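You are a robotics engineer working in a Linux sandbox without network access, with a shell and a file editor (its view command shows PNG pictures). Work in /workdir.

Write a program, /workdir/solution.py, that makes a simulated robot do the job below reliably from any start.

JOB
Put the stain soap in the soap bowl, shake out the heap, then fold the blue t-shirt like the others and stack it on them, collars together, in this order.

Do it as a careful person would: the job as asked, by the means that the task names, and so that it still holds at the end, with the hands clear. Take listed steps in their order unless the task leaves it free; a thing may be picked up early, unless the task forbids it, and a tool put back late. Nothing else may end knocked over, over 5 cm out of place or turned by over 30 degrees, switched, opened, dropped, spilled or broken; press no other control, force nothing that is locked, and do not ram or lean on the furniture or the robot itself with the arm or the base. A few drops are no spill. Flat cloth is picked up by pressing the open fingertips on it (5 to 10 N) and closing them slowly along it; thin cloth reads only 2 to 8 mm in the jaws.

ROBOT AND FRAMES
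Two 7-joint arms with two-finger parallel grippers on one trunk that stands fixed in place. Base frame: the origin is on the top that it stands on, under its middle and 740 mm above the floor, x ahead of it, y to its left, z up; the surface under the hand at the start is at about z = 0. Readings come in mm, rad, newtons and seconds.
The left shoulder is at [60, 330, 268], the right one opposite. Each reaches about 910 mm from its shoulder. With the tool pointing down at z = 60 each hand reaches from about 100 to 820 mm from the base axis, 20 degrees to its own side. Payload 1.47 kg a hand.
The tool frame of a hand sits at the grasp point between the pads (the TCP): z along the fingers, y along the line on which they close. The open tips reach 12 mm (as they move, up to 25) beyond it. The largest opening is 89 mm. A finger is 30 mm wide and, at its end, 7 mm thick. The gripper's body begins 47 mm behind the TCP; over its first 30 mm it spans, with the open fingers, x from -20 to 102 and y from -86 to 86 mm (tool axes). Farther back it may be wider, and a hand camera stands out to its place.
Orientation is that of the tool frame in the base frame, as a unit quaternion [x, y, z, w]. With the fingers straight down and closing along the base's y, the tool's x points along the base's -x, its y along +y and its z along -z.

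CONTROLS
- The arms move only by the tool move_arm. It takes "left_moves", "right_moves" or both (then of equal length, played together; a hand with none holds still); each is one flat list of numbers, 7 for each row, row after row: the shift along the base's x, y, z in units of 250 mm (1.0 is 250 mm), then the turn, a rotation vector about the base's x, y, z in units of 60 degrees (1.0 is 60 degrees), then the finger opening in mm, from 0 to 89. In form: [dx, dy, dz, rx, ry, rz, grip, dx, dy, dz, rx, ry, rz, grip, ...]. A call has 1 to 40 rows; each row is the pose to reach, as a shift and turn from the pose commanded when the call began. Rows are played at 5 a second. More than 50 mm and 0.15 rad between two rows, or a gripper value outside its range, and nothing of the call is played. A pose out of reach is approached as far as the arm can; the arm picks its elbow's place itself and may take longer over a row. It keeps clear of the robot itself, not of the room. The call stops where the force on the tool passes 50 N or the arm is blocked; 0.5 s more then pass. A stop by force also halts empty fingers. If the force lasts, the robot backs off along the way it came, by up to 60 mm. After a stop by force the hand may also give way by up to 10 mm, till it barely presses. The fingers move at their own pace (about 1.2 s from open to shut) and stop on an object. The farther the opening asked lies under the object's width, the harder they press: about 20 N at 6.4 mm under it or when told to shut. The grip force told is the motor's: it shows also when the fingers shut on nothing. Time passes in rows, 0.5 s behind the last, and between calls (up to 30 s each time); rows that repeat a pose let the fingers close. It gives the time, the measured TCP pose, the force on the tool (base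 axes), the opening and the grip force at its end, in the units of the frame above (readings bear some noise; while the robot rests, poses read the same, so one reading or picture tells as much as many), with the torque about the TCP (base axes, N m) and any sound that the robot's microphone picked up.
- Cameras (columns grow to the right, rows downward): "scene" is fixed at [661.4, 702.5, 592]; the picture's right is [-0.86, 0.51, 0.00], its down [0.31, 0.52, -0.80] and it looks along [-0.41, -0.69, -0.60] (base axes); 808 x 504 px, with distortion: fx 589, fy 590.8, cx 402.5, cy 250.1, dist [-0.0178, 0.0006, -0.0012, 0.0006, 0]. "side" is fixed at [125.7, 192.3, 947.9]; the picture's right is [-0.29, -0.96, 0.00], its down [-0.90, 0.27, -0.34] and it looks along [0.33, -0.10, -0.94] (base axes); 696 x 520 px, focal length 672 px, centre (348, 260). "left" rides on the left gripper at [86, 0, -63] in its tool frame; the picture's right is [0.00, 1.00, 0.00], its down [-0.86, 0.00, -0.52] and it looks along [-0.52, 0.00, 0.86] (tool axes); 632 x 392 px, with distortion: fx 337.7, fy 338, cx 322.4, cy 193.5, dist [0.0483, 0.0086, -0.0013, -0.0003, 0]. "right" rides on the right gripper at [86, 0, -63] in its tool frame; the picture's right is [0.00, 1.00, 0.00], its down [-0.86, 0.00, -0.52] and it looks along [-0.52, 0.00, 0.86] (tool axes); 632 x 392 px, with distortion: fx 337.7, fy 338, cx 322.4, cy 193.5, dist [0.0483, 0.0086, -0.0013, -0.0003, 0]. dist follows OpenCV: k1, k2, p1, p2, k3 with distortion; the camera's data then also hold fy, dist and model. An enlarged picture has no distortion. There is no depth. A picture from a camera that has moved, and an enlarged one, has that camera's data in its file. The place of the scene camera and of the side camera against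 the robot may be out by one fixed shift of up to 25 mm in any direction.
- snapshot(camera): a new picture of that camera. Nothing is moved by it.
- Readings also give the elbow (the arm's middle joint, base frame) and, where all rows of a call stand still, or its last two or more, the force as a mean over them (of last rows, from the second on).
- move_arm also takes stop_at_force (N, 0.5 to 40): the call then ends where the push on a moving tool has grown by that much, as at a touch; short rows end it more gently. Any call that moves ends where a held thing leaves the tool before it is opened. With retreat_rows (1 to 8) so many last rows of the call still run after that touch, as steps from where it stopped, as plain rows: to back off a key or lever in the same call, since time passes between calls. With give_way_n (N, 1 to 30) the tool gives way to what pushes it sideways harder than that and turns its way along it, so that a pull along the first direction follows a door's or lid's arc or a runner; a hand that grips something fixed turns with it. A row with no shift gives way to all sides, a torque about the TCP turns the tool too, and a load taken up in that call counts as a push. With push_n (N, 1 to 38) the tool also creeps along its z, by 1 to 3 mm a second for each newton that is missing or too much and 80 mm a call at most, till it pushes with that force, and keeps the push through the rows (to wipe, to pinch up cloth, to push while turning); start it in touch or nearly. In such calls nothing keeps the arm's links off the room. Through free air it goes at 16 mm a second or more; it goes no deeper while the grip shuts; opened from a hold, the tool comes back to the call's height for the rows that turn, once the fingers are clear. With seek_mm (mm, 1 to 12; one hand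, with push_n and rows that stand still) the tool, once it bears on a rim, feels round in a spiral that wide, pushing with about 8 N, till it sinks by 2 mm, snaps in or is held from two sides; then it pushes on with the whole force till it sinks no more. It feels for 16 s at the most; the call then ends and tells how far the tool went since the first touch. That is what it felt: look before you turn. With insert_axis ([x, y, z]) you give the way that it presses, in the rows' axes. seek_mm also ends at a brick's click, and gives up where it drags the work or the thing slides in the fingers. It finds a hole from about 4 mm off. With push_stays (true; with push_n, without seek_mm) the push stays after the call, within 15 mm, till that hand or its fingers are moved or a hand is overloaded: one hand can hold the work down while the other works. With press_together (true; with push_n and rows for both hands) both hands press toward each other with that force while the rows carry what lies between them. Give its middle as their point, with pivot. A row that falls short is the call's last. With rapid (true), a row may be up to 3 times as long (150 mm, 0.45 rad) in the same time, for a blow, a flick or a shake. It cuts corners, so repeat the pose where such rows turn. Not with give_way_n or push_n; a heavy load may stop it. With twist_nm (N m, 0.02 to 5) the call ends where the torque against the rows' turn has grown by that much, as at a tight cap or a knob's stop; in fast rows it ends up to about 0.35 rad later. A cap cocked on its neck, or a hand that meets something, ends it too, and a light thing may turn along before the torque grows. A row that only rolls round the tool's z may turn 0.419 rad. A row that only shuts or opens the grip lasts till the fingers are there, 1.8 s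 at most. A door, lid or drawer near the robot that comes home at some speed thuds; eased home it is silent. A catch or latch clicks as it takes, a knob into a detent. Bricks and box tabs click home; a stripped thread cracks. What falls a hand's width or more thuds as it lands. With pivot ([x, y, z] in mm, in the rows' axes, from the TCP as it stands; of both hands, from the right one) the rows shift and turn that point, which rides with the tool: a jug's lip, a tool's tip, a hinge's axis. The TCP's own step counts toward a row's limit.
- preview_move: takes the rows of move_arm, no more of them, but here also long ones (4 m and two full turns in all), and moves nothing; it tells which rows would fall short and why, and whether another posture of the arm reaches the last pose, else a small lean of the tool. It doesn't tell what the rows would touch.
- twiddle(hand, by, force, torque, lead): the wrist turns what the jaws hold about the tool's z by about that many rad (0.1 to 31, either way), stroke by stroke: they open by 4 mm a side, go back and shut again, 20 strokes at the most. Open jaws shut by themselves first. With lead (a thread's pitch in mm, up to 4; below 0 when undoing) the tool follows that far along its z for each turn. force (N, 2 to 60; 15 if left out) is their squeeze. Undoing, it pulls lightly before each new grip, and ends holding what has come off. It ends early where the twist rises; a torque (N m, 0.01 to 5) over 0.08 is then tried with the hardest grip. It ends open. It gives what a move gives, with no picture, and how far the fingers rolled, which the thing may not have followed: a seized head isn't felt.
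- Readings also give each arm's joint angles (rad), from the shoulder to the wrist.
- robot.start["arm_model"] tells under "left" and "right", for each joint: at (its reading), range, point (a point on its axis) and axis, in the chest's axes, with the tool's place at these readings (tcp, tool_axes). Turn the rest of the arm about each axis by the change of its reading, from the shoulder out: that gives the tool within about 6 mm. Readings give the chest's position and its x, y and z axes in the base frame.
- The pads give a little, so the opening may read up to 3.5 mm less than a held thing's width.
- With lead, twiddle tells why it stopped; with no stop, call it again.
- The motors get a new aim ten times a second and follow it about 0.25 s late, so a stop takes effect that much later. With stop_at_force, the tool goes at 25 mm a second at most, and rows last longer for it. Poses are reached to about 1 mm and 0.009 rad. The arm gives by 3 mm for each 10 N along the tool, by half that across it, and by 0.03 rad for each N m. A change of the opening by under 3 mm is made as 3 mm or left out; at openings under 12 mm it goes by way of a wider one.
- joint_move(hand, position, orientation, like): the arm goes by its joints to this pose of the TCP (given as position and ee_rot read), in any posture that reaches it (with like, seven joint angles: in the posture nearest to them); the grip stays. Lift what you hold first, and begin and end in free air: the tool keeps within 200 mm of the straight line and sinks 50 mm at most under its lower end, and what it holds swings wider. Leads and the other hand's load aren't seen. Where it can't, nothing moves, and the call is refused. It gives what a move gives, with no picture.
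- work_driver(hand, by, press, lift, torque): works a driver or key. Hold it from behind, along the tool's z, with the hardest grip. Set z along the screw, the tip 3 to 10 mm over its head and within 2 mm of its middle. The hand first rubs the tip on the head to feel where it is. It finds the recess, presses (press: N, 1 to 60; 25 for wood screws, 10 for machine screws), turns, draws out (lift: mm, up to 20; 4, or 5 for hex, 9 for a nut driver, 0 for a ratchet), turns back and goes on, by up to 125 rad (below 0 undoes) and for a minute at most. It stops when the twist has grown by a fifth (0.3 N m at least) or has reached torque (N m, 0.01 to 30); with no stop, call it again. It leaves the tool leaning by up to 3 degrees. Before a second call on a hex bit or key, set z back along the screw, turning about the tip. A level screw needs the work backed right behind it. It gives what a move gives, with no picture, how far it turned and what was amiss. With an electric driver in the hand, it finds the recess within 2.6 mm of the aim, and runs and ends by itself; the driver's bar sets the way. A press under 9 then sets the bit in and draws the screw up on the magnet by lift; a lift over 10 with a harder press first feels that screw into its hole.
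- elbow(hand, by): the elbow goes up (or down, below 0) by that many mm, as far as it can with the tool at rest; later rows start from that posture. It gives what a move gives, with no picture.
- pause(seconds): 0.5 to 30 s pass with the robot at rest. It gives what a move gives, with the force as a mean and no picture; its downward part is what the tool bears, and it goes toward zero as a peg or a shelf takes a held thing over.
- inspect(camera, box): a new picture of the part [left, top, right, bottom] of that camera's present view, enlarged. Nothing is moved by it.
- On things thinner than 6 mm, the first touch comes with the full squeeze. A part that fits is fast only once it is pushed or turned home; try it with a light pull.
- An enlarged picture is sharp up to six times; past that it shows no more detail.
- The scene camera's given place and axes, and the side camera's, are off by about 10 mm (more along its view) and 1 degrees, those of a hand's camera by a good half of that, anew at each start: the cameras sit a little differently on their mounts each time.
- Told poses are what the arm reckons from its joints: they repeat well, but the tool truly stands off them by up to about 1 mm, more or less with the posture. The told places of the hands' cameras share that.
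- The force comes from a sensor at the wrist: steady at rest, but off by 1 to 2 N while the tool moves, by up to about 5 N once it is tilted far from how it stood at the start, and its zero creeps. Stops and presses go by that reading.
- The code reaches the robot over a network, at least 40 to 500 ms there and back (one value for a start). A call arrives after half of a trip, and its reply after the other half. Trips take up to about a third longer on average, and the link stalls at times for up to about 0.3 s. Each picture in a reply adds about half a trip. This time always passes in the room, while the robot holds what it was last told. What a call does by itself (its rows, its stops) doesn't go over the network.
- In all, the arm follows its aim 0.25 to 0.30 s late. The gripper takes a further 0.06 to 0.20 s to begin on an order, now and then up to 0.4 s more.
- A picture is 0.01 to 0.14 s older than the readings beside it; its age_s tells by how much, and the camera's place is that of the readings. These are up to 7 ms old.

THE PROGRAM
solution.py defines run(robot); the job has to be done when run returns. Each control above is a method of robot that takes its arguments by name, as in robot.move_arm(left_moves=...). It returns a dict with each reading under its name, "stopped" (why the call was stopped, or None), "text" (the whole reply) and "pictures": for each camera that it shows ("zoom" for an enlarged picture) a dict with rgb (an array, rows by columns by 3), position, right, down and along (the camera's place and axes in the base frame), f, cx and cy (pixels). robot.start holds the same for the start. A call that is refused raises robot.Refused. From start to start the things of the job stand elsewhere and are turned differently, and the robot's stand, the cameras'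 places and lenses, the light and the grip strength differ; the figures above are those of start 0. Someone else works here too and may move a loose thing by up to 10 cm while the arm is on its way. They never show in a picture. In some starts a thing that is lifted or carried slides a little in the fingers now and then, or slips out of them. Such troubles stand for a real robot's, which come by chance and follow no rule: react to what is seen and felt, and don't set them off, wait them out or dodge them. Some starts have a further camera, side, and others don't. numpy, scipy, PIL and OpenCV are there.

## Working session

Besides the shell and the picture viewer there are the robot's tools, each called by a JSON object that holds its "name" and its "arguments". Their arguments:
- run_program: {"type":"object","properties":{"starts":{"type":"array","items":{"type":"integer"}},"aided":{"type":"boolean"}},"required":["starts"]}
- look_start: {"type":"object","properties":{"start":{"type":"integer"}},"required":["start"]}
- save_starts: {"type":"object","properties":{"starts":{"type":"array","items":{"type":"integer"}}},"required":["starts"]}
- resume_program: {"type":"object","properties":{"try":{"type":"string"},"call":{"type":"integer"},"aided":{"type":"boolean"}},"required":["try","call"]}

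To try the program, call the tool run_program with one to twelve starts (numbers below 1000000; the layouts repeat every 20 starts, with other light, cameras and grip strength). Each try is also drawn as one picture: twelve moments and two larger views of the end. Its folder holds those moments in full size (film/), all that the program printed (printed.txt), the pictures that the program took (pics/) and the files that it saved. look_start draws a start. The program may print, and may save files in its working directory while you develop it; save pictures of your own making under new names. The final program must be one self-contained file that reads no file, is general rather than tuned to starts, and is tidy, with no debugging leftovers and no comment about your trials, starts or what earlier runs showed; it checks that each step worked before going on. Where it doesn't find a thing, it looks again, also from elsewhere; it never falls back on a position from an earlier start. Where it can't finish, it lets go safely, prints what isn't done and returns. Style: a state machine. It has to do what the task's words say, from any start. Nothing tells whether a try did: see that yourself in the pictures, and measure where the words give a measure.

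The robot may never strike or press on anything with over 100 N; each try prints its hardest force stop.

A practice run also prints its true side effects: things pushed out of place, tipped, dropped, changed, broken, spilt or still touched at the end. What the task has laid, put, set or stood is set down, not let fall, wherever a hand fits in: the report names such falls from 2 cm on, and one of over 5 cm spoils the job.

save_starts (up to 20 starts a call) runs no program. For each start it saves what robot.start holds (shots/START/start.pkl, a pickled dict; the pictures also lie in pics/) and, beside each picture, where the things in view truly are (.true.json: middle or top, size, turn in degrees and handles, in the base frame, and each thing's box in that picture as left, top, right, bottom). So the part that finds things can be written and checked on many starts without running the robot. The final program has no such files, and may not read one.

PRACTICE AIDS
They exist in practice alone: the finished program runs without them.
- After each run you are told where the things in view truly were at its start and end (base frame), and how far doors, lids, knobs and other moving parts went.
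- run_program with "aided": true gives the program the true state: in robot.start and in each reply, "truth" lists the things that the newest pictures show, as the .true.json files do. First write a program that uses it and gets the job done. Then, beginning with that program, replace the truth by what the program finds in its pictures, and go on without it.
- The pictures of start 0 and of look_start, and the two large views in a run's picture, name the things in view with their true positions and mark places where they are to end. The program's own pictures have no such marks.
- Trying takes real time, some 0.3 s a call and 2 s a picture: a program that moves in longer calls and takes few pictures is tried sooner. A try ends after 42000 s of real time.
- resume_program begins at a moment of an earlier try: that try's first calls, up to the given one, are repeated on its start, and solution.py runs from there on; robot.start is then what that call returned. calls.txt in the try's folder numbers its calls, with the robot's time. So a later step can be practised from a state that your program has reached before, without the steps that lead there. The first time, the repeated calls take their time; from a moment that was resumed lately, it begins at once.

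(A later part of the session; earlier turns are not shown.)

```bash
cd /workdir && cat src/e_job.py
```

```text
# Half outlines, from the hands' end on, of the room needed by the flat shirt and by the shirt laid down by its sleeves.
FLAT = [(-30, 160), (0, 178), (250, 178), (280, 212), (365, 268), (450, 170), (490, 60)]
SHAKEN = [(-45, 225), (100, 215), (370, 185)]
HALF_WIDTH = 97.0


class Job:
    """The state machine. A state either looks and decides, or acts; it returns the next state, or None at the end."""
    MAX_STEPS, MAX_LIFTS, MAX_FOLDINGS = 90, 16, 3

    def __init__(self, robot):
        self.rig = Rig(robot)
        self.eyes, self.hands = Eyes(self.rig), Hands(self.rig)
        self.soap = self.bowl = self.pile = self.cloth = self.shirt_at = None
        self.spot = self.rough_spot = None          # where the shirt is to be folded, and where shaken out
        self.frame = self.shape = None              # the hem's place and heading; the box of the folded shirt
        self.soap_done = self.hem_used = self.stacked = False
        self.count = collections.Counter()

    def run(self):
        state = self.survey
        after_trouble = {self.shake_out: self.size_up, self.turn_round: self.size_up, self.lay_flat: self.size_up,
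                         self.fetch: self.size_up, self.fold_side: self.check_sides, self.fold_half: self.check_sides,
                         self.stack: self.check_packet}
        for _ in range(self.MAX_STEPS):
            try:
                state = state()
            except Trouble as trouble:
                print('Trouble in %s: %s' % (state.__name__, trouble))
                self.let_go()
                again = state in (self.size_up, self.check_sides, self.check_packet, self.check_stack) and self.attempt(state, 2)
                state = state if again else after_trouble.get(state, self.survey)
            if state is None:
                break
        self.let_go()
        for done, what in ((self.soap_done, 'the soap is not in its bowl'), (self.stacked, 'the blue shirt is not neatly on the pile')):
            if not done:
                print('Not done:', what)

    def attempt(self, name, limit):
        self.count[name] += 1
        return self.count[name] <= limit

    def let_go(self):
        """Sets down whatever the hands hold, a shirt that hangs from one hand on the free table, and takes them clear."""
        rig = self.rig
        holding = [h for h in HANDS if rig.grip[h] < 14 and rig.opening(h) > rig.grip[h] + .8]
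        upright = lambda hand: tool(heading(rig.pose[hand][1].apply([1, 0, 0])))

        def bring_back():
            if len(holding) == 1 and self.rough_spot and rig.pose[holding[0]][0][2] > 110:
                (hand,), self.shirt_at = holding, self.rough_spot.point(200, 0)
                rig.rest([OTHER[hand]])
                rig.move({hand: [(at(self.rough_spot.point(260, 0), rig.pose[hand][0][2]), rig.pose[hand][1]),
                                 (at(self.rough_spot.point(100, 0), 100), upright(hand))]})

        def lower():
            if holding and max(rig.pose[h][0][2] for h in holding) > 110:
                rig.move({h: [(at(rig.pose[h][0], 110), upright(h))] for h in holding})
            if holding and min(rig.pose[h][0][2] for h in holding) > 25:
                rig.move({h: [touching(rig.pose[h][0], 6, rig.pose[h][1])] for h in holding}, stop_at_force=4)

        def open_up():
            for hand in holding:
                rig.set_grip([hand], min(rig.opening(hand) + 16, 89))

        def rise():
            low = [h for h in HANDS if rig.pose[h][0][2] < 110]
            if low:
                rig.shift(low, np.array([0, 0, 120.0]))

        for step in (bring_back, lower, open_up, rise, rig.rest):
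            try:
                step()
            except Trouble as trouble:
                print('Trouble in letting go:', trouble)

    def survey(self):
        """Finds all the things from a round of views."""
        if not self.attempt('survey', 5):
            return None
        views, table = self.eyes.look_round(25 * (self.count['survey'] - 1)), self.eyes.table
        patch = Patch(table.centre, (table.length / 2, table.width / 2), 2.5, table.angle)
        blue = patch.blobs(sum(view.colours(patch, 20)['blue'].astype(int) for view in views) > 1, 8000)
        self.pile = find_pile(views, patch, table) or self.pile
        if not self.soap_done:
            self.bowl, self.soap = find_bowl(views, patch, table), find_soap(views, patch, table)
        if self.bowl is None or not self.soap or not self.pile or not blue:
            return self.survey
        self.shirt_at = patch.xy[blue[0]].mean(0)
        self.soap_done = norm(self.soap.centre - self.bowl) < 35 or self.soap_done
        return self.choose_spots if self.soap_done else self.put_soap

    def plan_soap(self):
        soap, bowl, heap = self.soap, self.bowl, self.shirt_at
        across = unit(heading(bowl - soap.centre) + 90)
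        vias = [(soap.centre + bowl) / 2 + k * across for k in (0, 80, -80, 160, -160)]
        via = min(vias, key=lambda p: max(220 - norm(p - heap), 0) + max(230 - p[0], 0) + max(self.eyes.table.outside(p) + 120, 0))
        passing = np.r_[np.linspace(soap.centre, via, 6)[1:], np.linspace(via, bowl, 6)]
        z = 110 if norm(passing - heap).min() > 170 else 185

        def options(hand, _):
            found = []
            for flip, (lean, cost), turn in itertools.product((0, 180), LEANS, (0, 45, -45, 90, -90, 135, -135)):
                first, middle, last = (tool(soap.angle + flip + k * turn, lean) for k in (0, .5, 1))
                grasp, inside = touching(soap.centre, 4, first), touching(bowl, 9, last)
                found.append(Option([backed(grasp, 185), grasp, (at(soap.centre, z), first), (at(via, z), middle),
                                     backed(inside, 155), inside], cost + abs(turn) / 90))
            return found

        return self.rig.assign([soap], options)

    def put_soap(self):
        if not self.attempt('soap', 6):
            return None
        rig, plan = self.rig, self.plan_soap()
        (hand, option), = plan.options.items()
        _, (_, turn), lift, via, _, (_, last) = option.path
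        rig.approach(plan, 72)
        for close in (False, True):
            seen = find_soap([self.eyes.shoot(hand)], Patch(self.soap.centre, 180, 1.5), self.eyes.table)
            if not seen or norm(seen.centre - self.soap.centre) > 12 or abs(wrap(seen.angle - self.soap.angle, 180)) > 14:
                rig.move({hand: [lift]})
                return self.check_soap
            if not close:
                self.soap = seen
                rig.move({hand: [backed(touching(seen.centre, 4, turn), 46)]}, step=40)
        grasp = touching(self.soap.centre, 4, turn)
        rig.move({hand: [grasp]}, stop_at_force=8)
        if rig.pose[hand][0][2] < grasp[0][2] + 10:
            rig.set_grip([hand], 10)
        try:
            if 18 < rig.opening(hand) < 55:
                rig.move({hand: [lift, via]})
                self.lower_soap(hand, last)
        except Trouble as trouble:
            print('Trouble in carrying the soap:', trouble)
        self.let_go()
        return self.check_soap

    def lower_soap(self, hand, turn):
        """Finds the bowl under the hand and sets the soap down in it; after an early touch it looks once more."""
        rig = self.rig
        for last_try in (False, True):
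            rig.move({hand: [backed(touching(self.bowl, 9, turn), 155)]})
            bowl = find_bowl([self.eyes.shoot(hand)], Patch(self.bowl, 200, 2.0), self.eyes.table)
            self.bowl = self.bowl if bowl is None else bowl
            inside = touching(self.bowl, 9, turn)
            rig.move({hand: [backed(inside, 40)]})
            rig.move({hand: [inside]}, stop_at_force=4)
            if last_try or rig.pose[hand][0][2] < inside[0][2] + 20:
                rig.set_grip([hand], min(rig.opening(hand) + 13, 89))
                return rig.move({hand: [backed(inside, 130)]})

    def check_soap(self):
        for place in (self.bowl, self.soap.centre):
            view, patch = self.eyes.above(place, 520), Patch(place, 400, 2.0)
            bowl, soap = find_bowl([view], patch, self.eyes.table), find_soap([view], patch, self.eyes.table)
            self.bowl = self.bowl if bowl is None else bowl
            if soap:
                self.soap, self.soap_done = soap, norm(soap.centre - self.bowl) < 35
                return self.choose_spots if self.soap_done else self.put_soap
        return self.survey

    def look(self, z=4.0, height=690.0):
        """Looks at the shirt from above, again from another place if it isn't seen whole; notes where the bowl is now."""
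        angle = self.frame.angle if self.frame else 0.0
        for turn in (0, 45, -45):
            view = self.eyes.above(self.shirt_at, height, angle + turn)
            self.cloth = Cloth(view, self.eyes.table, z)
            off, self.shirt_at = norm(self.cloth.centre - self.shirt_at), self.cloth.centre
            if self.cloth.whole and off < 150:
                break
            height = 690.0
        bowl = find_bowl([view], Patch(self.bowl, 220, 2.0), self.eyes.table)
        self.bowl = self.bowl if bowl is None else bowl
        return self.cloth

    def hazard(self, points):
        """The price of cloth at these points: off the table, or near the bowl, the pile or the robot's feet."""
        over = lambda x: np.maximum(x, 0).max(-1) ** 2 / 40
        return (over(self.eyes.table.outside(points) + 5) + 2 * over(BOWL_RADIUS + 40 - norm(points - self.bowl))
                + over(25 - self.pile.outside(points)) + over(130 - norm(points))
                + sum(over(160 - norm(points - arm.base)) for arm in self.rig.arms.values()))

    def flap_jobs(self, frame, side, hem, sleeve, half=(HALF_WIDTH, HALF_WIDTH)):
        """The pinches that take the hem's corner and the sleeve over a line along the body."""
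        out, jobs = side * frame.axes[1], []
        for point, beside, style, line in ((hem, -frame.axes[0], FLAP_HEM, half[0]), (sleeve, None, FLAP_SLEEVE, half[1])):
            pinch = self.hands.clear_of(style.pinch(point, out, beside))
            jobs.append((pinch, pinch[0] - (2 * ((pinch[0] - frame.centre) @ out - line) - style.loss) * out, style))
        return jobs

    @staticmethod
    def half_jobs(frame, length, shoulders):
        """The pinches that take both shoulders over to the hem."""
        jobs = []
        for side, shoulder in zip((1, -1), shoulders):
            pinch = HALF.pinch(shoulder, frame.axes[0], side * frame.axes[1])
            along, across = frame.local(pinch[0])
            jobs.append((pinch, frame.point(length - along + HALF.loss, across), HALF))
        return jobs

    def plan_hem_lay(self, body, turn_over, spot, cloth=None):
        """Takes the hem's corners, with the hands swapped if the shirt is to be turned over."""
        pinches = []
        for side in (1, -1):
            corner = body.point(0, side * body.width / 2)
            if cloth:
                missing = (cloth.corner(body, 0, side * body.width / 2) - corner) @ body.axes.T * [1, -side]
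                corner = corner + np.clip(missing - 2, 0, 20) * [1, -side] @ body.axes
            pinches.append(self.hands.clear_of(HEM_LAY.pinch(corner, -body.axes[0], side * body.axes[1])))
        return self.hands.plan_lay(pinches[::-1] if turn_over else pinches, spot, HEM_LAY, min(norm(pinches[0][0] - pinches[1][0]), 314))

    def best_place(self, half, angles, rehearse):
        """Where to lay the shirt: clear of everything, at an angle of low price, and with the steps from there in reach."""
        half = np.array(half, float)
        corners = np.r_[half, half[::-1] * [1, -1], half[:1]]
        outline = np.concatenate([np.linspace(a, b, 5) for a, b in zip(corners, corners[1:])])
        outline = np.r_[outline, outline[::2] * [1, .6], outline[::2] * [1, .2]]
        places = np.stack(np.meshgrid(np.arange(150, 620, 10.0), np.arange(-340, 340, 10.0)), -1).reshape(-1, 2)
        found = []
        for angle, price in angles.items():
            points = places[:, None] + outline @ [unit(angle), unit(angle + 90)]
            cost = self.hazard(points) + price + (norm(points.mean(1) - [420, 0]) / 90) ** 2
            for _ in range(3):
                best = cost.argmin()
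                found.append((cost[best], Box(places[best], angle, 0, HEM)))
                cost[norm(places - places[best]) < 45] = np.inf
        place, least = None, np.inf
        for cost, candidate in sorted(found, key=lambda f: f[0])[:24]:
            if cost + 10 < least:
                cost += rehearse(candidate, least - cost)
                place, least = (candidate, cost) if cost < least or not place else (place, least)
        return place

    def rehearse_folding(self, spot, budget):
        """What it would cost to lay and fold the shirt with its hem at the spot, as far as the budget goes."""
        hands, cost = self.hands, 0.0
        plans = [lambda: hands.plan_fold(self.half_jobs(spot, 480, [spot.point(455, side * HALF_WIDTH) for side in (1, -1)]))]
        plans += [lambda side=side: hands.plan_fold(self.flap_jobs(spot, side, spot.point(0, side * 176), spot.point(365, side * 255)))
                  for side in (1, -1)]
        plans += [lambda: self.plan_hem_lay(Box(spot.point(330, 0), spot.angle + 180, 0, HEM), True, spot)]
        for plan in plans:
            cost += plan().cost if cost < budget else 0
        return cost

    def rehearse_hem_lay(self, place, length, face_up):
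        """What it would cost to lay the shirt by its hem, once that length of it has been laid at the place by the other end."""
        return self.plan_hem_lay(Box(place.point(length, 0), place.angle + 180, 0, HEM), face_up, self.spot).cost

    def rehearse_shaking(self, place, _):
        pinches = [(place.point(200, side * 100), place.angle) for side in (1, -1)]
        return self.hands.plan_lay(pinches, place, HEAP).cost + self.rehearse_hem_lay(place, 340, True)

    def choose_spots(self):
        self.rig.obstacles = [(lambda xy: norm(xy - self.bowl) - BOWL_RADIUS, BOWL_HEIGHT), (lambda xy: self.pile.outside(xy), PILE_HEIGHT)]
        angles = range(-40, 101, 10)
        self.spot = self.best_place(FLAT, {a: (wrap(a - self.pile.angle) / 21) ** 2 for a in angles}, self.rehearse_folding)
        self.rough_spot = self.best_place(SHAKEN, {a: (a / 20) ** 2 for a in angles}, self.rehearse_shaking)
        return self.size_up

    def size_up(self):
        """Looks at how the shirt lies and picks the step that suits it."""
        cloth = self.look(height=690.0 if self.frame else 450.0)
        if self.pile.outside(cloth.centre) < 0:
            return self.check_stack
        body = cloth.body()
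        if body and not body.face_up and abs(wrap(body.angle - self.spot.angle)) < 35:
            neck, edges, slack = cloth.neck(body), cloth.edges(body, (60, 140, 220)), 5 * self.count['rough lay']
            if norm(neck - body.centre) > 470 - 2 * slack and (edges[1] + edges[-1]).min() > 340 - slack:
                self.frame = Box(body.centre, heading(neck - body.centre), norm(neck - body.centre), body.width)
                self.count['folding'] += 1
                self.count['flap'] = self.count['half'] = self.count['carry'] = self.count['rough lay'] = 0
                return self.fold_side
            self.count['rough lay'] = min(self.count['rough lay'] + 1, 3)
        return self.open_out

    def open_out(self):
        """Has the shirt lifted: by its hem if that shows, but not twice running, since that rolls the hem up."""
        if not self.attempt('lift', self.MAX_LIFTS):
            return None
        if not self.cloth.body():
            return self.shake_out
        return self.turn_round if self.hem_used else self.lay_flat

    def shake_out(self):
        """Lifts the shirt by two of its ends, or by the nearest points to them that are in reach; now and then by others."""
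        cloth, pairs, plans = self.cloth, [], []
        self.count['shake'] += 1
        for a, b in cloth.tips()[self.count['shake'] % 4 == 0:][:3]:
            near = [(tip, point) for tip, other in ((a, b), (b, a)) for point in cloth.beside(other, tip)[:4]]
            pairs += [(a, b)] + sorted(near, key=lambda pair: min(norm(pair[1] - a), norm(pair[1] - b)))
        for rank, pair in enumerate(pairs):
            if cheapest(plans).cost > 12 + 5 * rank:
                pinches = [cloth.pinch(tip) for tip in pair]
                plans += [self.hands.plan_lay(order, self.rough_spot, HEAP) for order in (pinches, pinches[::-1])]
        return self.lay(cheapest(plans), self.rough_spot) if cheapest(plans).cost < 2 * FEASIBLE else self.fetch

    def fetch(self):
        """Brings the shirt to the middle with one hand, from the pile or from where two hands don't reach it."""
        inner = self.cloth.points[self.cloth.depth(self.cloth.points) > min(25, self.cloth.field.max() - 3)]
        on_pile = self.pile.outside(inner) < -35
        inner = inner[on_pile if on_pile.any() else self.pile.outside(inner) > min(CLEAR, self.pile.outside(inner).max() - 3)]
        point = inner[norm(inner - self.rough_spot.point(150, 0)).argmin()]
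        plan = self.hands.plan_fetch(point, PILE_HEIGHT * on_pile.any(), self.rough_spot)
        if plan.cost > 2 * FEASIBLE or not self.attempt('fetch', 5):
            return None
        self.frame, self.shirt_at = self.rough_spot, self.rough_spot.point(250, 0)
        self.hands.carry_out(plan)
        return self.survey if on_pile.any() else self.size_up

    def turn_round(self):
        """Lifts the shirt by the end opposite its hem and lays it so that the hands can take the hem without crossing."""
        body = self.cloth.body()
        pinches = [SHOULDER.pinch(self.cloth.end(body, side * 140, 1), body.axes[0]) for side in (1, -1)]
        length = max(body.local(point)[0] for point, _ in pinches)

        def cost_and_plan(place, budget=np.inf):
            found = [(np.inf, cheapest([]))]
            for order, face_up in ((pinches, not body.face_up), (pinches[::-1], body.face_up)):
                after = self.rehearse_hem_lay(place, length, face_up)
                if after < min(budget, 2 * FEASIBLE):
                    plan = self.hands.plan_lay(order, place, SHOULDER, 280, min((length + 60) / 490, 1))
                    found.append((plan.cost + after, plan))
            return min(found, key=lambda pair: pair[0])

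        place = self.best_place([(-45, 225), (100, 225), (length + 30, 185)], {a: 0 for a in range(-105, 106, 15)},
                                lambda place, budget: cost_and_plan(place, budget)[0])
        plan = cost_and_plan(place)[1]
        return self.lay(plan, place) if plan.cost < 2 * FEASIBLE else self.shake_out

    def lay_flat(self):
        """Lays the shirt face down by its hem."""
        body = self.cloth.body()
        plan = self.plan_hem_lay(body, body.face_up, self.spot, self.cloth)
        return self.lay(plan, self.spot) if plan.cost < 1.5 * FEASIBLE else self.turn_round

    def lay(self, plan, place):
        self.frame, self.shirt_at, self.hem_used = place, place.point(220, 0), place is self.spot
        self.hands.lay(plan, place)
        return self.size_up

    def sides_out(self):
        """The cloth's reach to each side along the body, and for each side whether its hem and its sleeve are still out."""
        edges = self.cloth.edges(self.frame, np.linspace(25, self.frame.length - 60, 12))
        return edges, {side: (edges[side][0] > HALF_WIDTH + 35, edges[side][7:].max() > HALF_WIDTH + 45) for side in (1, -1)}

    def fold_side(self):
        """Folds in a side that is still out, with both hands at once where they can."""
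        frame, (edges, out) = self.frame, self.sides_out()
        side = 1 if any(out[1]) else -1
        other = edges[-side][[1, -2]] if not any(out[-side]) else np.full(2, HALF_WIDTH)
        sleeve = self.cloth.sleeve(frame, side)
        tucked = np.clip(TUCKED - abs(frame.local(sleeve)[1]), 0, 24)
        jobs = self.flap_jobs(frame, side, frame.point(0, side * edges[side][0]), sleeve,
                              HALF_WIDTH + np.clip((HALF_WIDTH - other) / 2, -6, 6) - [0, tucked / 3])
        jobs = [job for job, needed in zip(jobs, out[side]) if needed]
        plan = self.hands.plan_fold(jobs)
        if plan.cost > 1.5 * FEASIBLE:
            plan = self.hands.plan_fold(jobs[-1:])
        if plan.cost > 1.5 * FEASIBLE:
            return self.open_out
        self.shirt_at = frame.point(frame.length / 2, 0)
        self.hands.carry_out(plan)
        return self.check_sides

    def excess(self, frame, lengths, widths, beyond):
        """Puts a box round the cloth; tells by how much it misses these sizes, or cloth sticks out farther than `beyond`."""
        box = self.shape = square_up(self.cloth.patch, self.cloth.mask, frame.angle)
        return max(lengths[0] - box.length, box.length - lengths[1], widths[0] - box.width, box.width - widths[1],
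                   box.outside(self.cloth.outline).max() - beyond)

    def last_folding(self):
        return self.count['folding'] >= self.MAX_FOLDINGS or self.count['lift'] > self.MAX_LIFTS - 3

    def good_enough(self, excess):
        """Whether to go on with a fold; when the tries run out, a nearly right one has to do."""
        return excess < 15 * self.last_folding()

    def check_sides(self):
        cloth, frame = self.look(6), self.frame
        if norm(cloth.neck(frame) - frame.point(frame.length, 0)) > 35:
            return self.size_up
        if np.any(list(self.sides_out()[1].values())):
            return self.fold_side if self.attempt('flap', 4) else self.open_out
        neat = self.good_enough(self.excess(frame, (450, 510), (165, 228), 22))
        return self.fold_half if neat and self.attempt('half', 3) else self.open_out

    def fold_half(self):
        cloth, strip = self.cloth, self.shape
        frame = Box(strip.point(-strip.length / 2, 0), strip.angle, 0, strip.width)
        length = frame.local(cloth.neck(frame))[0]
        plan = self.hands.plan_fold(self.half_jobs(frame, length, [cloth.corner(frame, length - 25, side * strip.width / 2) for side in (1, -1)]))
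        if plan.cost > 1.5 * FEASIBLE:
            return self.open_out
        self.hands.carry_out(plan)
        self.shirt_at = frame.point(length / 4, 0)
        return self.check_packet

    def packet_excess(self, frame):
        """How far the cloth is from a packet of the pile's size with half of the print in the middle of its far end."""
        excess = self.excess(frame, (216, 262), (188, 242), 15)
        along, across = self.shape.local(self.cloth.patch.xy[self.cloth.motif]).T
        return max(excess, 15 - along.min(), abs(across.mean()) - 25) if len(along) > 2500 else np.inf

    def check_packet(self):
        """Looks once more at the pile, and then at the folded shirt."""
        view = self.eyes.above(self.pile.centre, 520)
        self.pile = find_pile([view], Patch(self.pile.centre, 300, 2.0), self.eyes.table) or self.pile
        if self.pile.outside(self.look(14, 520).centre) < 0:
            return self.check_stack
        return self.stack if self.good_enough(self.packet_excess(self.frame)) and self.attempt('carry', 3) else self.size_up

    def stack(self):
        packet = self.shape
        plan = self.hands.plan_carry(packet, {side: self.cloth.end(packet, side * 74, -1) for side in (1, -1)}, self.pile)
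        if plan.cost > 4 * FEASIBLE:
            return None
        self.hands.carry_out(plan, pause=6)
        self.frame, self.shirt_at = self.pile, self.pile.centre
        return self.check_stack

    def check_stack(self):
        """Measures the shirt against the pile; takes it off again for another folding if it doesn't fit."""
        self.look(PILE_HEIGHT + 14, 520)
        if self.packet_excess(self.pile) < 0:
            corners = lambda box: np.array([box.point(a * box.length / 2, b * box.width / 2) for a in (1, -1) for b in (1, -1)])
            self.stacked = abs(self.pile.local(corners(self.shape)) - self.pile.local(corners(self.pile))).max() < 25
        return None if self.stacked or self.last_folding() else self.fetch


def run(robot):
    Job(robot).run()
```

```bash
cd /workdir && cat src/a_motion.py
```

```text
import collections
import itertools

import cv2
import numpy as np
from scipy import ndimage
from scipy.optimize import least_squares
from scipy.spatial.transform import Rotation as Rot

HANDS = ('left', 'right')
OTHER = {'left': 'right', 'right': 'left'}
SIDE = {'left': 1, 'right': -1}
TIP = 24.0                      # the shut fingertips reach this far beyond the TCP
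DOWN = Rot.from_quat([1, 0, 0, 0])
SOAP = (70.0, 45.0, 25.0)
BOWL_RADIUS, BOWL_HEIGHT = 63.0, 35.0
PILE_HEIGHT = 41.0
HEM = 345.0                     # the t-shirt is about this wide
TUCKED = 205.0                  # a sleeve that reaches less far from the shirt's middle is tucked under
CLEAR = 38.0                    # a pinch keeps this far from the bowl and the pile


class Trouble(Exception):
    """A step went wrong in a way that calls for letting go and looking again."""


def unit(degrees):
    return np.array([np.cos(np.radians(degrees)), np.sin(np.radians(degrees))])


def heading(v):
    return float(np.degrees(np.arctan2(v[1], v[0])))


def wrap(angle, period=360.0):
    return (angle + period / 2) % period - period / 2


def norm(v):
    return np.linalg.norm(v, axis=-1)


def at(xy, z):
    return np.array([xy[0], xy[1], z], float)


def tool(camera, lean=0.0, toward=None):
    """Fingers down with the hand camera on the side `camera`, then leaning to the heading `toward`."""
    axis = at(unit((camera if toward is None else toward) - 90), 0)
    return Rot.from_rotvec(np.radians(lean) * axis) * Rot.from_euler('z', camera, degrees=True) * DOWN


def tcp_of(pose):
    return pose[0] - TIP * pose[1].apply([0, 0, 1])


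def between(a, b, share):
    turn = (b[1] * a[1].inv()).as_rotvec()
    return a[0] + share * (b[0] - a[0]), Rot.from_rotvec(share * turn) * a[1]


class Arm:
    """Kinematics of one arm, for many postures at once."""

    def __init__(self, model, chest):
        self.zero = np.array(model['at'])
        self.limits = np.array(model['range'])
        self.points = np.array(model['point']) + chest
        self.axes = np.array(model['axis']) / norm(np.array(model['axis']))[:, None]
        self.tcp = np.array(model['tcp']) + chest
        self.frame = Rot.from_matrix(np.array(model['tool_axes']).T).as_matrix()
        self.skew = [np.cross(np.eye(3), a) for a in self.axes]
        self.base = self.points[0, :2]

    def forward(self, q):
        turn, shift = np.tile(np.eye(3), (len(q), 1, 1)), np.zeros((len(q), 3))
        points, axes = [], []
        for i, k in enumerate(self.skew):
            points.append(turn @ self.points[i] + shift)
            axes.append(turn @ self.axes[i])
            a = (q[:, i] - self.zero[i])[:, None, None]
            turn = turn @ (np.eye(3) + np.sin(a) * k + (1 - np.cos(a)) * (k @ k))
            shift = points[-1] - turn @ self.points[i]
        return turn @ self.tcp + shift, turn @ self.frame, np.stack(points, 1), np.stack(axes, 1)

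    def inverse(self, q, tcp, frame, steps, freedom=(1, 1, .4, 1, 1, 1, 1)):
        """Damped least squares from q; gives the postures and what is left of the error."""
        weight = np.array(freedom)
        for step in range(steps + 1):
            t, m, points, axes = self.forward(q)
            error = np.c_[(tcp - t) / 300, Rot.from_matrix(frame @ m.transpose(0, 2, 1)).as_rotvec()]
            if step == steps:
                return q, norm(error)
            jac = np.concatenate([np.cross(axes, t[:, None] - points) / 300, axes], 2) * weight[:, None] ** .5
            gain = np.linalg.solve(jac.transpose(0, 2, 1) @ jac + 5e-4 * np.eye(6), error[..., None])
            dq = (jac @ gain)[..., 0] * weight ** .5
            q = np.clip(q + dq / np.maximum(1, abs(dq).max(1, keepdims=True) / .4), *self.limits.T)

    def posture(self, tcp, frame):
        """The elbow-up posture for each pose."""
        out = tcp[:, :2] - self.base
        bearing = np.arctan2(out[:, 1], out[:, 0])
        spin = np.arctan2(frame[:, 1, 0], frame[:, 0, 0]) - bearing
        q = np.tile([0, 0, 0, 1.9, 0, 1.2, 0], (len(tcp), 1))
        axes = self.forward(q[:1])[3][0]
        q[:, 0] = bearing * np.sign(axes[0, 2])
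        q[:, 6] = wrap(spin, 2 * np.pi) * np.sign(axes[6, 2])
        return self.inverse(q, tcp, frame, 12, (1, 1, .02, 1, 1, 1, 1))

    def balls(self, q):
        """The arm as balls (x, y, z, radius): column, upper arm, forearm, wrist, gripper and camera."""
        t, m, p, _ = self.forward(q)
        y, z = m[:, :, 1], m[:, :, 2]
        camera = t + m @ [86, 0, -70]
        rods = [(p[:, 0] - [0, 0, 230], p[:, 0], 95, 4), (p[:, 0], p[:, 2], 60, 5), (p[:, 3], p[:, 4], 55, 6),
                (p[:, 4] + 20 * z, t - 180 * z, 50, 2), (t - 150 * z, t - 85 * z, 44, 2),
                (t - 55 * z - 42 * y, t - 55 * z + 42 * y, 26, 3), (camera, camera, 24, 1), (t - 15 * z, t, 20, 2)]
        return np.stack([np.c_[a + k * (b - a), np.full(len(q), r)]
                         for a, b, r, n in rods for k in np.linspace(0, 1, n)], 1)

    def follow(self, paths, counts):
        """Tracks paths of fingertip poses; gives for each its first posture, its strain and its balls."""
        tips = np.array([[p[0] for p in path] for path in paths])
        turns = [Rot.concatenate([path[k][1] for path in paths]) for k in range(len(paths[0]))]
        frame = turns[0].as_matrix()
        q, miss = self.posture(tips[:, 0] - TIP * frame[:, :, 2], frame)
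        postures, jump = [q], np.zeros(len(paths))
        for k, count in enumerate(counts):
            turn = (turns[k + 1] * turns[k].inv()).as_rotvec()
            for share in np.arange(1, count + 1) / count:
                frame = (Rot.from_rotvec(share * turn) * turns[k]).as_matrix()
                tip = tips[:, k] + share * (tips[:, k + 1] - tips[:, k])
                q, error = self.inverse(q, tip - TIP * frame[:, :, 2], frame, 4)
                miss, jump = np.maximum(miss, error), np.maximum(jump, abs(q - postures[-1]).max(1))
                postures.append(q)
        q = np.stack(postures, 1)
        balls = self.balls(q.reshape(-1, 7)).reshape(*q.shape[:2], -1, 4)
        over = lambda x: np.maximum(x, 0).reshape(len(paths), -1).max(1)
        room = np.minimum(q - self.limits[:, 0], self.limits[:, 1] - q)
        hand, links = balls[:, :, 15:], balls[:, :, 9:17]
        strain = (2000 * over(miss - .004) + 30 * over(jump - .6) + 100 * over(.12 - room) + 30 * over(1.0 - q[..., 3])
                  + 20 * over(.45 - abs(q[..., 5])) + 5 * over(abs(q[..., 6]) - 2.4)
                  + over(90 + links[..., 3] - links[..., 2]) / 5 + over(38 - hand[:, :, :-2, 2])
                  + over(85 + hand[..., 3] - norm(hand[..., :2] - self.base) - np.maximum(hand[..., 2] - 330, 0)) / 2
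                  + over(85 + balls[:, :, 9:, 3] - norm(balls[:, :, 9:, :2])) / 2)
        return q[:, 0], strain, balls


def gap(a, b):
    """Least distance between two arms' balls that move in step."""
    return (norm(a[..., :, None, :3] - b[..., None, :, :3]) - a[..., :, None, 3] - b[..., None, :, 3]).min()


class Option:
    """One way for a hand to do a step: a path of fingertip poses, its cost and the choices behind it."""

    def __init__(self, path, cost=0.0, **choices):
        self.path, self.cost, self.posture = path, cost, None
        self.__dict__.update(choices)


class Plan:
    """The options chosen for the working hands, and where an idle hand waits."""

    def __init__(self, options, idle, cost, choice=None):
        self.options, self.idle, self.cost, self.choice = options, idle, cost, choice
        self.hands = list(options)

    def part(self, first, last=None):
        return {hand: option.path[first:last] for hand, option in self.options.items()}


def cheapest(plans):
    return min(plans, key=lambda plan: plan.cost, default=Plan({}, {}, np.inf))


class Rig:
    """The two arms, moved by fingertip poses."""

    def __init__(self, robot):
        self.robot, self.last = robot, robot.start
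        chest = np.array(robot.start['chest position'])
        self.arms = {h: Arm(robot.start['arm_model'][h], chest) for h in HANDS}
        self.pose = {h: self.measured(h) for h in HANDS}
        self.grip = {h: min(89.0, round(self.opening(h))) for h in HANDS}
        self.obstacles = []                         # each is a function for the distance from its outline, and its height

    def measured(self, hand):
        turn = Rot.from_quat(self.last[hand + '_ee_rot'])
        return np.array(self.last[hand + '_position']) + TIP * turn.apply([0, 0, 1]), turn

    def opening(self, hand):
        return self.last[hand + '_opening']

    def force(self, hand):
        return np.array(self.last[hand + '_force'])

    def joints(self, hand):
        return np.array(self.last[hand + '_joint angles'])

    @staticmethod
    def rest_pose(hand, aside=False):
        if aside:
            return np.array([250.0, 540.0 * SIDE[hand], 400.0]), tool(45 * SIDE[hand], 10)
        return np.array([330.0, 390.0 * SIDE[hand], 380.0]), tool(10 * SIDE[hand], 10)

    def choose(self, options):
        """The cheapest Plan whose options are in reach and keep the arms clear of each other."""
        paths = [o.path for group in options.values() for o in group]
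        tips = np.array([[p[0] for p in path] for path in paths])
        turns = [Rot.concatenate([path[k][1] for path in paths]) for k in range(tips.shape[1])]
        counts = [int(max(norm(tips[:, k + 1] - tips[:, k]).max() / 90,
                          (turns[k + 1] * turns[k].inv()).magnitude().max() / .35)) + 1 for k in range(len(turns) - 1)]
        ranked = []
        for hand in HANDS:
            group = options.get(hand) or [Option([self.rest_pose(hand, aside)], float(aside)) for aside in (False, True)]
            postures, strain, balls = self.arms[hand].follow([o.path for o in group], counts if hand in options else [])
            total, low = strain + [o.cost for o in group], balls[:, :, 17:]
            for outside, height in self.obstacles:
                room = np.hypot(np.maximum(outside(low[..., :2]), 0), np.maximum(low[..., 2] - height, 0)) - low[..., 3]
                total += 4 * np.maximum(CLEAR - 24 - room.min((1, 2)), 0)
            ranked.append([(total[i], group[i], postures[i], balls[i].astype(np.float32)) for i in np.argsort(total)[:14]])
        best, best_cost = None, np.inf
        for left, right in sorted(itertools.product(*ranked), key=lambda pair: pair[0][0] + pair[1][0]):
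            cost = left[0] + right[0]
            if cost >= best_cost:
                break
            cost += max(0, (60 if len(options) == 2 else 85) - gap(left[3], right[3])) ** 2 / 70
            if cost < best_cost:
                best, best_cost = dict(zip(HANDS, (left, right))), cost
        for _, option, posture, _ in best.values():
            option.posture = posture
        return Plan({h: best[h][1] for h in options}, {h: best[h][1] for h in HANDS if h not in options}, best_cost, options)

    def assign(self, jobs, options):
        """Deals the jobs out to the hands in the cheapest way; options(hand, job) lists the ways to do one."""
        return cheapest(self.choose({hand: options(hand, job) for hand, job in zip(order, jobs)})
                        for order in itertools.permutations(HANDS, len(jobs)))

    def refine(self, plan, option, spread):
        """Improves a plan by trying options near its own; option(hand, x) makes one from a vector of numbers."""
        rng = np.random.default_rng(0)
        for scale in np.geomspace(1.3, .4, 12):
            steps = lambda: scale * spread * rng.normal(size=(13, len(spread))) * (rng.random((13, len(spread))) < .4)
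            plan = self.choose({h: [o] + [option(h, o.x + step) for step in steps()] for h, o in plan.options.items()})
        return plan

    def rows(self, hand, steps):
        tcp, turn = tcp_of(self.pose[hand]), self.pose[hand][1]
        return [float(v) for pose, grip in steps
                for v in (*(tcp_of(pose) - tcp) / 250, *(pose[1] * turn.inv()).as_rotvec() / (np.pi / 3), grip)]

    def play(self, plan, **how):
        """Plays rows of (pose, opening) for one or both hands; raises Trouble where they fall short."""
        total = len(next(iter(plan.values())))
        size = -(-total // -(-total // 40))
        touching = 'push_n' in how or 'stop_at_force' in how
        for first in range(0, total, size):
            part = {hand: steps[first:first + size] for hand, steps in plan.items()}
            try:
                self.last = self.robot.move_arm(**{h + '_moves': self.rows(h, s) for h, s in part.items()}, **how)
            except self.robot.Refused as refusal:
                raise Trouble(str(refusal))
            short = False
            for hand, steps in part.items():
                aim, self.grip[hand] = steps[-1]
                now = self.measured(hand)
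                off = norm(now[0] - aim[0]) > 14 or (now[1] * aim[1].inv()).magnitude() > .08
                self.pose[hand] = now if off or touching or self.last['stopped'] else aim
                short |= off
            if not touching and (short or self.last['stopped']):
                raise Trouble(self.last['stopped'] or 'a move fell short')

    def move(self, paths, grip=None, step=48.0, hold=0, **how):
        """Moves the hands in step through their fingertip poses, by at most `step` mm a row."""
        turn = min(.44, step * .003) if step > 50 else .145
        now, plan = {h: self.pose[h] for h in paths}, {h: [] for h in paths}
        grips = {h: self.grip[h] if grip is None else grip for h in paths}
        for aims in zip(*paths.values()):
            aims = dict(zip(paths, aims))
            count = 1
            for hand, aim in aims.items():
                angle = (aim[1] * now[hand][1].inv()).magnitude()
                count = max(count, int((norm(aim[0] - now[hand][0]) + TIP * angle) / step) + 1, int(angle / turn) + 1)
            for hand, aim in aims.items():
                plan[hand] += [(between(now[hand], aim, k / count), grips[hand]) for k in range(1, count + 1)]
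            now = aims
        if step > 50:
            how['rapid'] = True
        self.play({h: steps + steps[-1:] * hold for h, steps in plan.items()}, **how)

    def shift(self, hands, by, **how):
        self.move({h: [(self.pose[h][0] + by, self.pose[h][1])] for h in hands}, **how)

    def set_grip(self, hands, opening):
        self.play({h: [(self.pose[h], opening)] for h in hands})

    def posture(self, hand, pose):
        return self.arms[hand].posture(tcp_of(pose)[None], pose[1].as_matrix()[None])[0][0]

    def clearance(self, hand, posture, postures):
        """How far an arm keeps from the other one on its joints' straight way from `postures` to a posture."""
        way = self.arms[hand].balls(np.linspace(postures[hand], posture, 13)[1:])
        return gap(way, self.arms[OTHER[hand]].balls(postures[OTHER[hand]][None]))

    def jump(self, hand, pose, posture):
        """Goes by the joints to a pose in free air; where that is refused, by rows along the same way if it is clear."""
        if abs(posture - self.joints(hand)).max() < .25 and norm(pose[0] - self.pose[hand][0]) < 5:
            return
        try:
            self.last = self.robot.joint_move(hand=hand, position=tcp_of(pose).tolist(), orientation=pose[1].as_quat().tolist(),
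                                              like=[float(v) for v in posture])
        except self.robot.Refused:
            if self.clearance(hand, posture, {h: self.joints(h) for h in HANDS}) < 10:
                raise Trouble('the other arm is in the way')
            tcps, frames, _, _ = self.arms[hand].forward(np.linspace(self.joints(hand), posture, 8)[1:-1])
            tips = tcps + TIP * frames[:, :, 2]
            tips[:, 2] = np.maximum(tips[:, 2], min(pose[0][2], self.pose[hand][0][2]))
            return self.move({hand: list(zip(tips, Rot.from_matrix(frames))) + [pose]})
        self.pose[hand] = pose
        if self.last['stopped'] or norm(self.measured(hand)[0] - pose[0]) > 14:
            self.pose[hand] = self.measured(hand)
            raise Trouble(self.last['stopped'] or 'a move fell short')

    def travel(self, aims):
        """Takes hands to poses, each with a posture or None, in the order and by the detours that keep the arms apart."""
        def price(route):
            postures, total = {h: self.joints(h) for h in HANDS}, len(route)
            for hand, _, posture in route:
                total += max(0, 70 - self.clearance(hand, posture, postures)) ** 2 / 300
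                postures[hand] = posture
            return total

        legs = [(h, pose, self.posture(h, pose) if posture is None else posture) for h, (pose, posture) in aims.items()]
        detours = [(h, pose, self.posture(h, pose)) for h in aims for pose in (self.rest_pose(h), self.rest_pose(h, True))]
        routes = [first + last for count in (0, 1, 2) for first in itertools.permutations(detours, count)
                  for last in itertools.permutations(legs)]
        for leg in min(routes, key=price):
            self.jump(*leg)

    def rest(self, hands=HANDS):
        self.travel({h: (self.rest_pose(h), None) for h in sorted(hands, key=lambda h: -self.pose[h][0][2])})

    def approach(self, plan, opening):
        """Brings the working hands to their first poses, by way of their own sides, and an idle hand to rest."""
        if len(plan.hands) == 2 or all(self.pose[h][0][2] < 350 for h in HANDS):
            self.rest()
        if any(abs(self.grip[h] - opening) > 2 for h in plan.hands):
            self.set_grip(plan.hands, opening)
        self.travel({h: (o.path[0], o.posture) for h, o in {**plan.idle, **plan.options}.items()})

    def begin(self, plan, opening):
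        """Approaches a plan's first poses; takes other options for a hand whose path fails the robot's own preview."""
        first = plan
        for _ in range(8):
            self.approach(plan, opening)
            rows = {h + '_moves': self.rows(h, [(pose, self.grip[h]) for pose in path]) for h, path in plan.part(1).items()}
            try:
                told = self.robot.preview_move(**rows)['text']
            except self.robot.Refused:
                return plan
            short = [hand for hand in plan.hands if hand + ' hand would fall short' in told]
            if not short:
                return plan
            for hand in short:
                plan.options[hand].cost += 100
            plan = self.choose(plan.choice)
            if plan.cost > first.cost + 40:
                break
        self.approach(first, opening)
        return first
```

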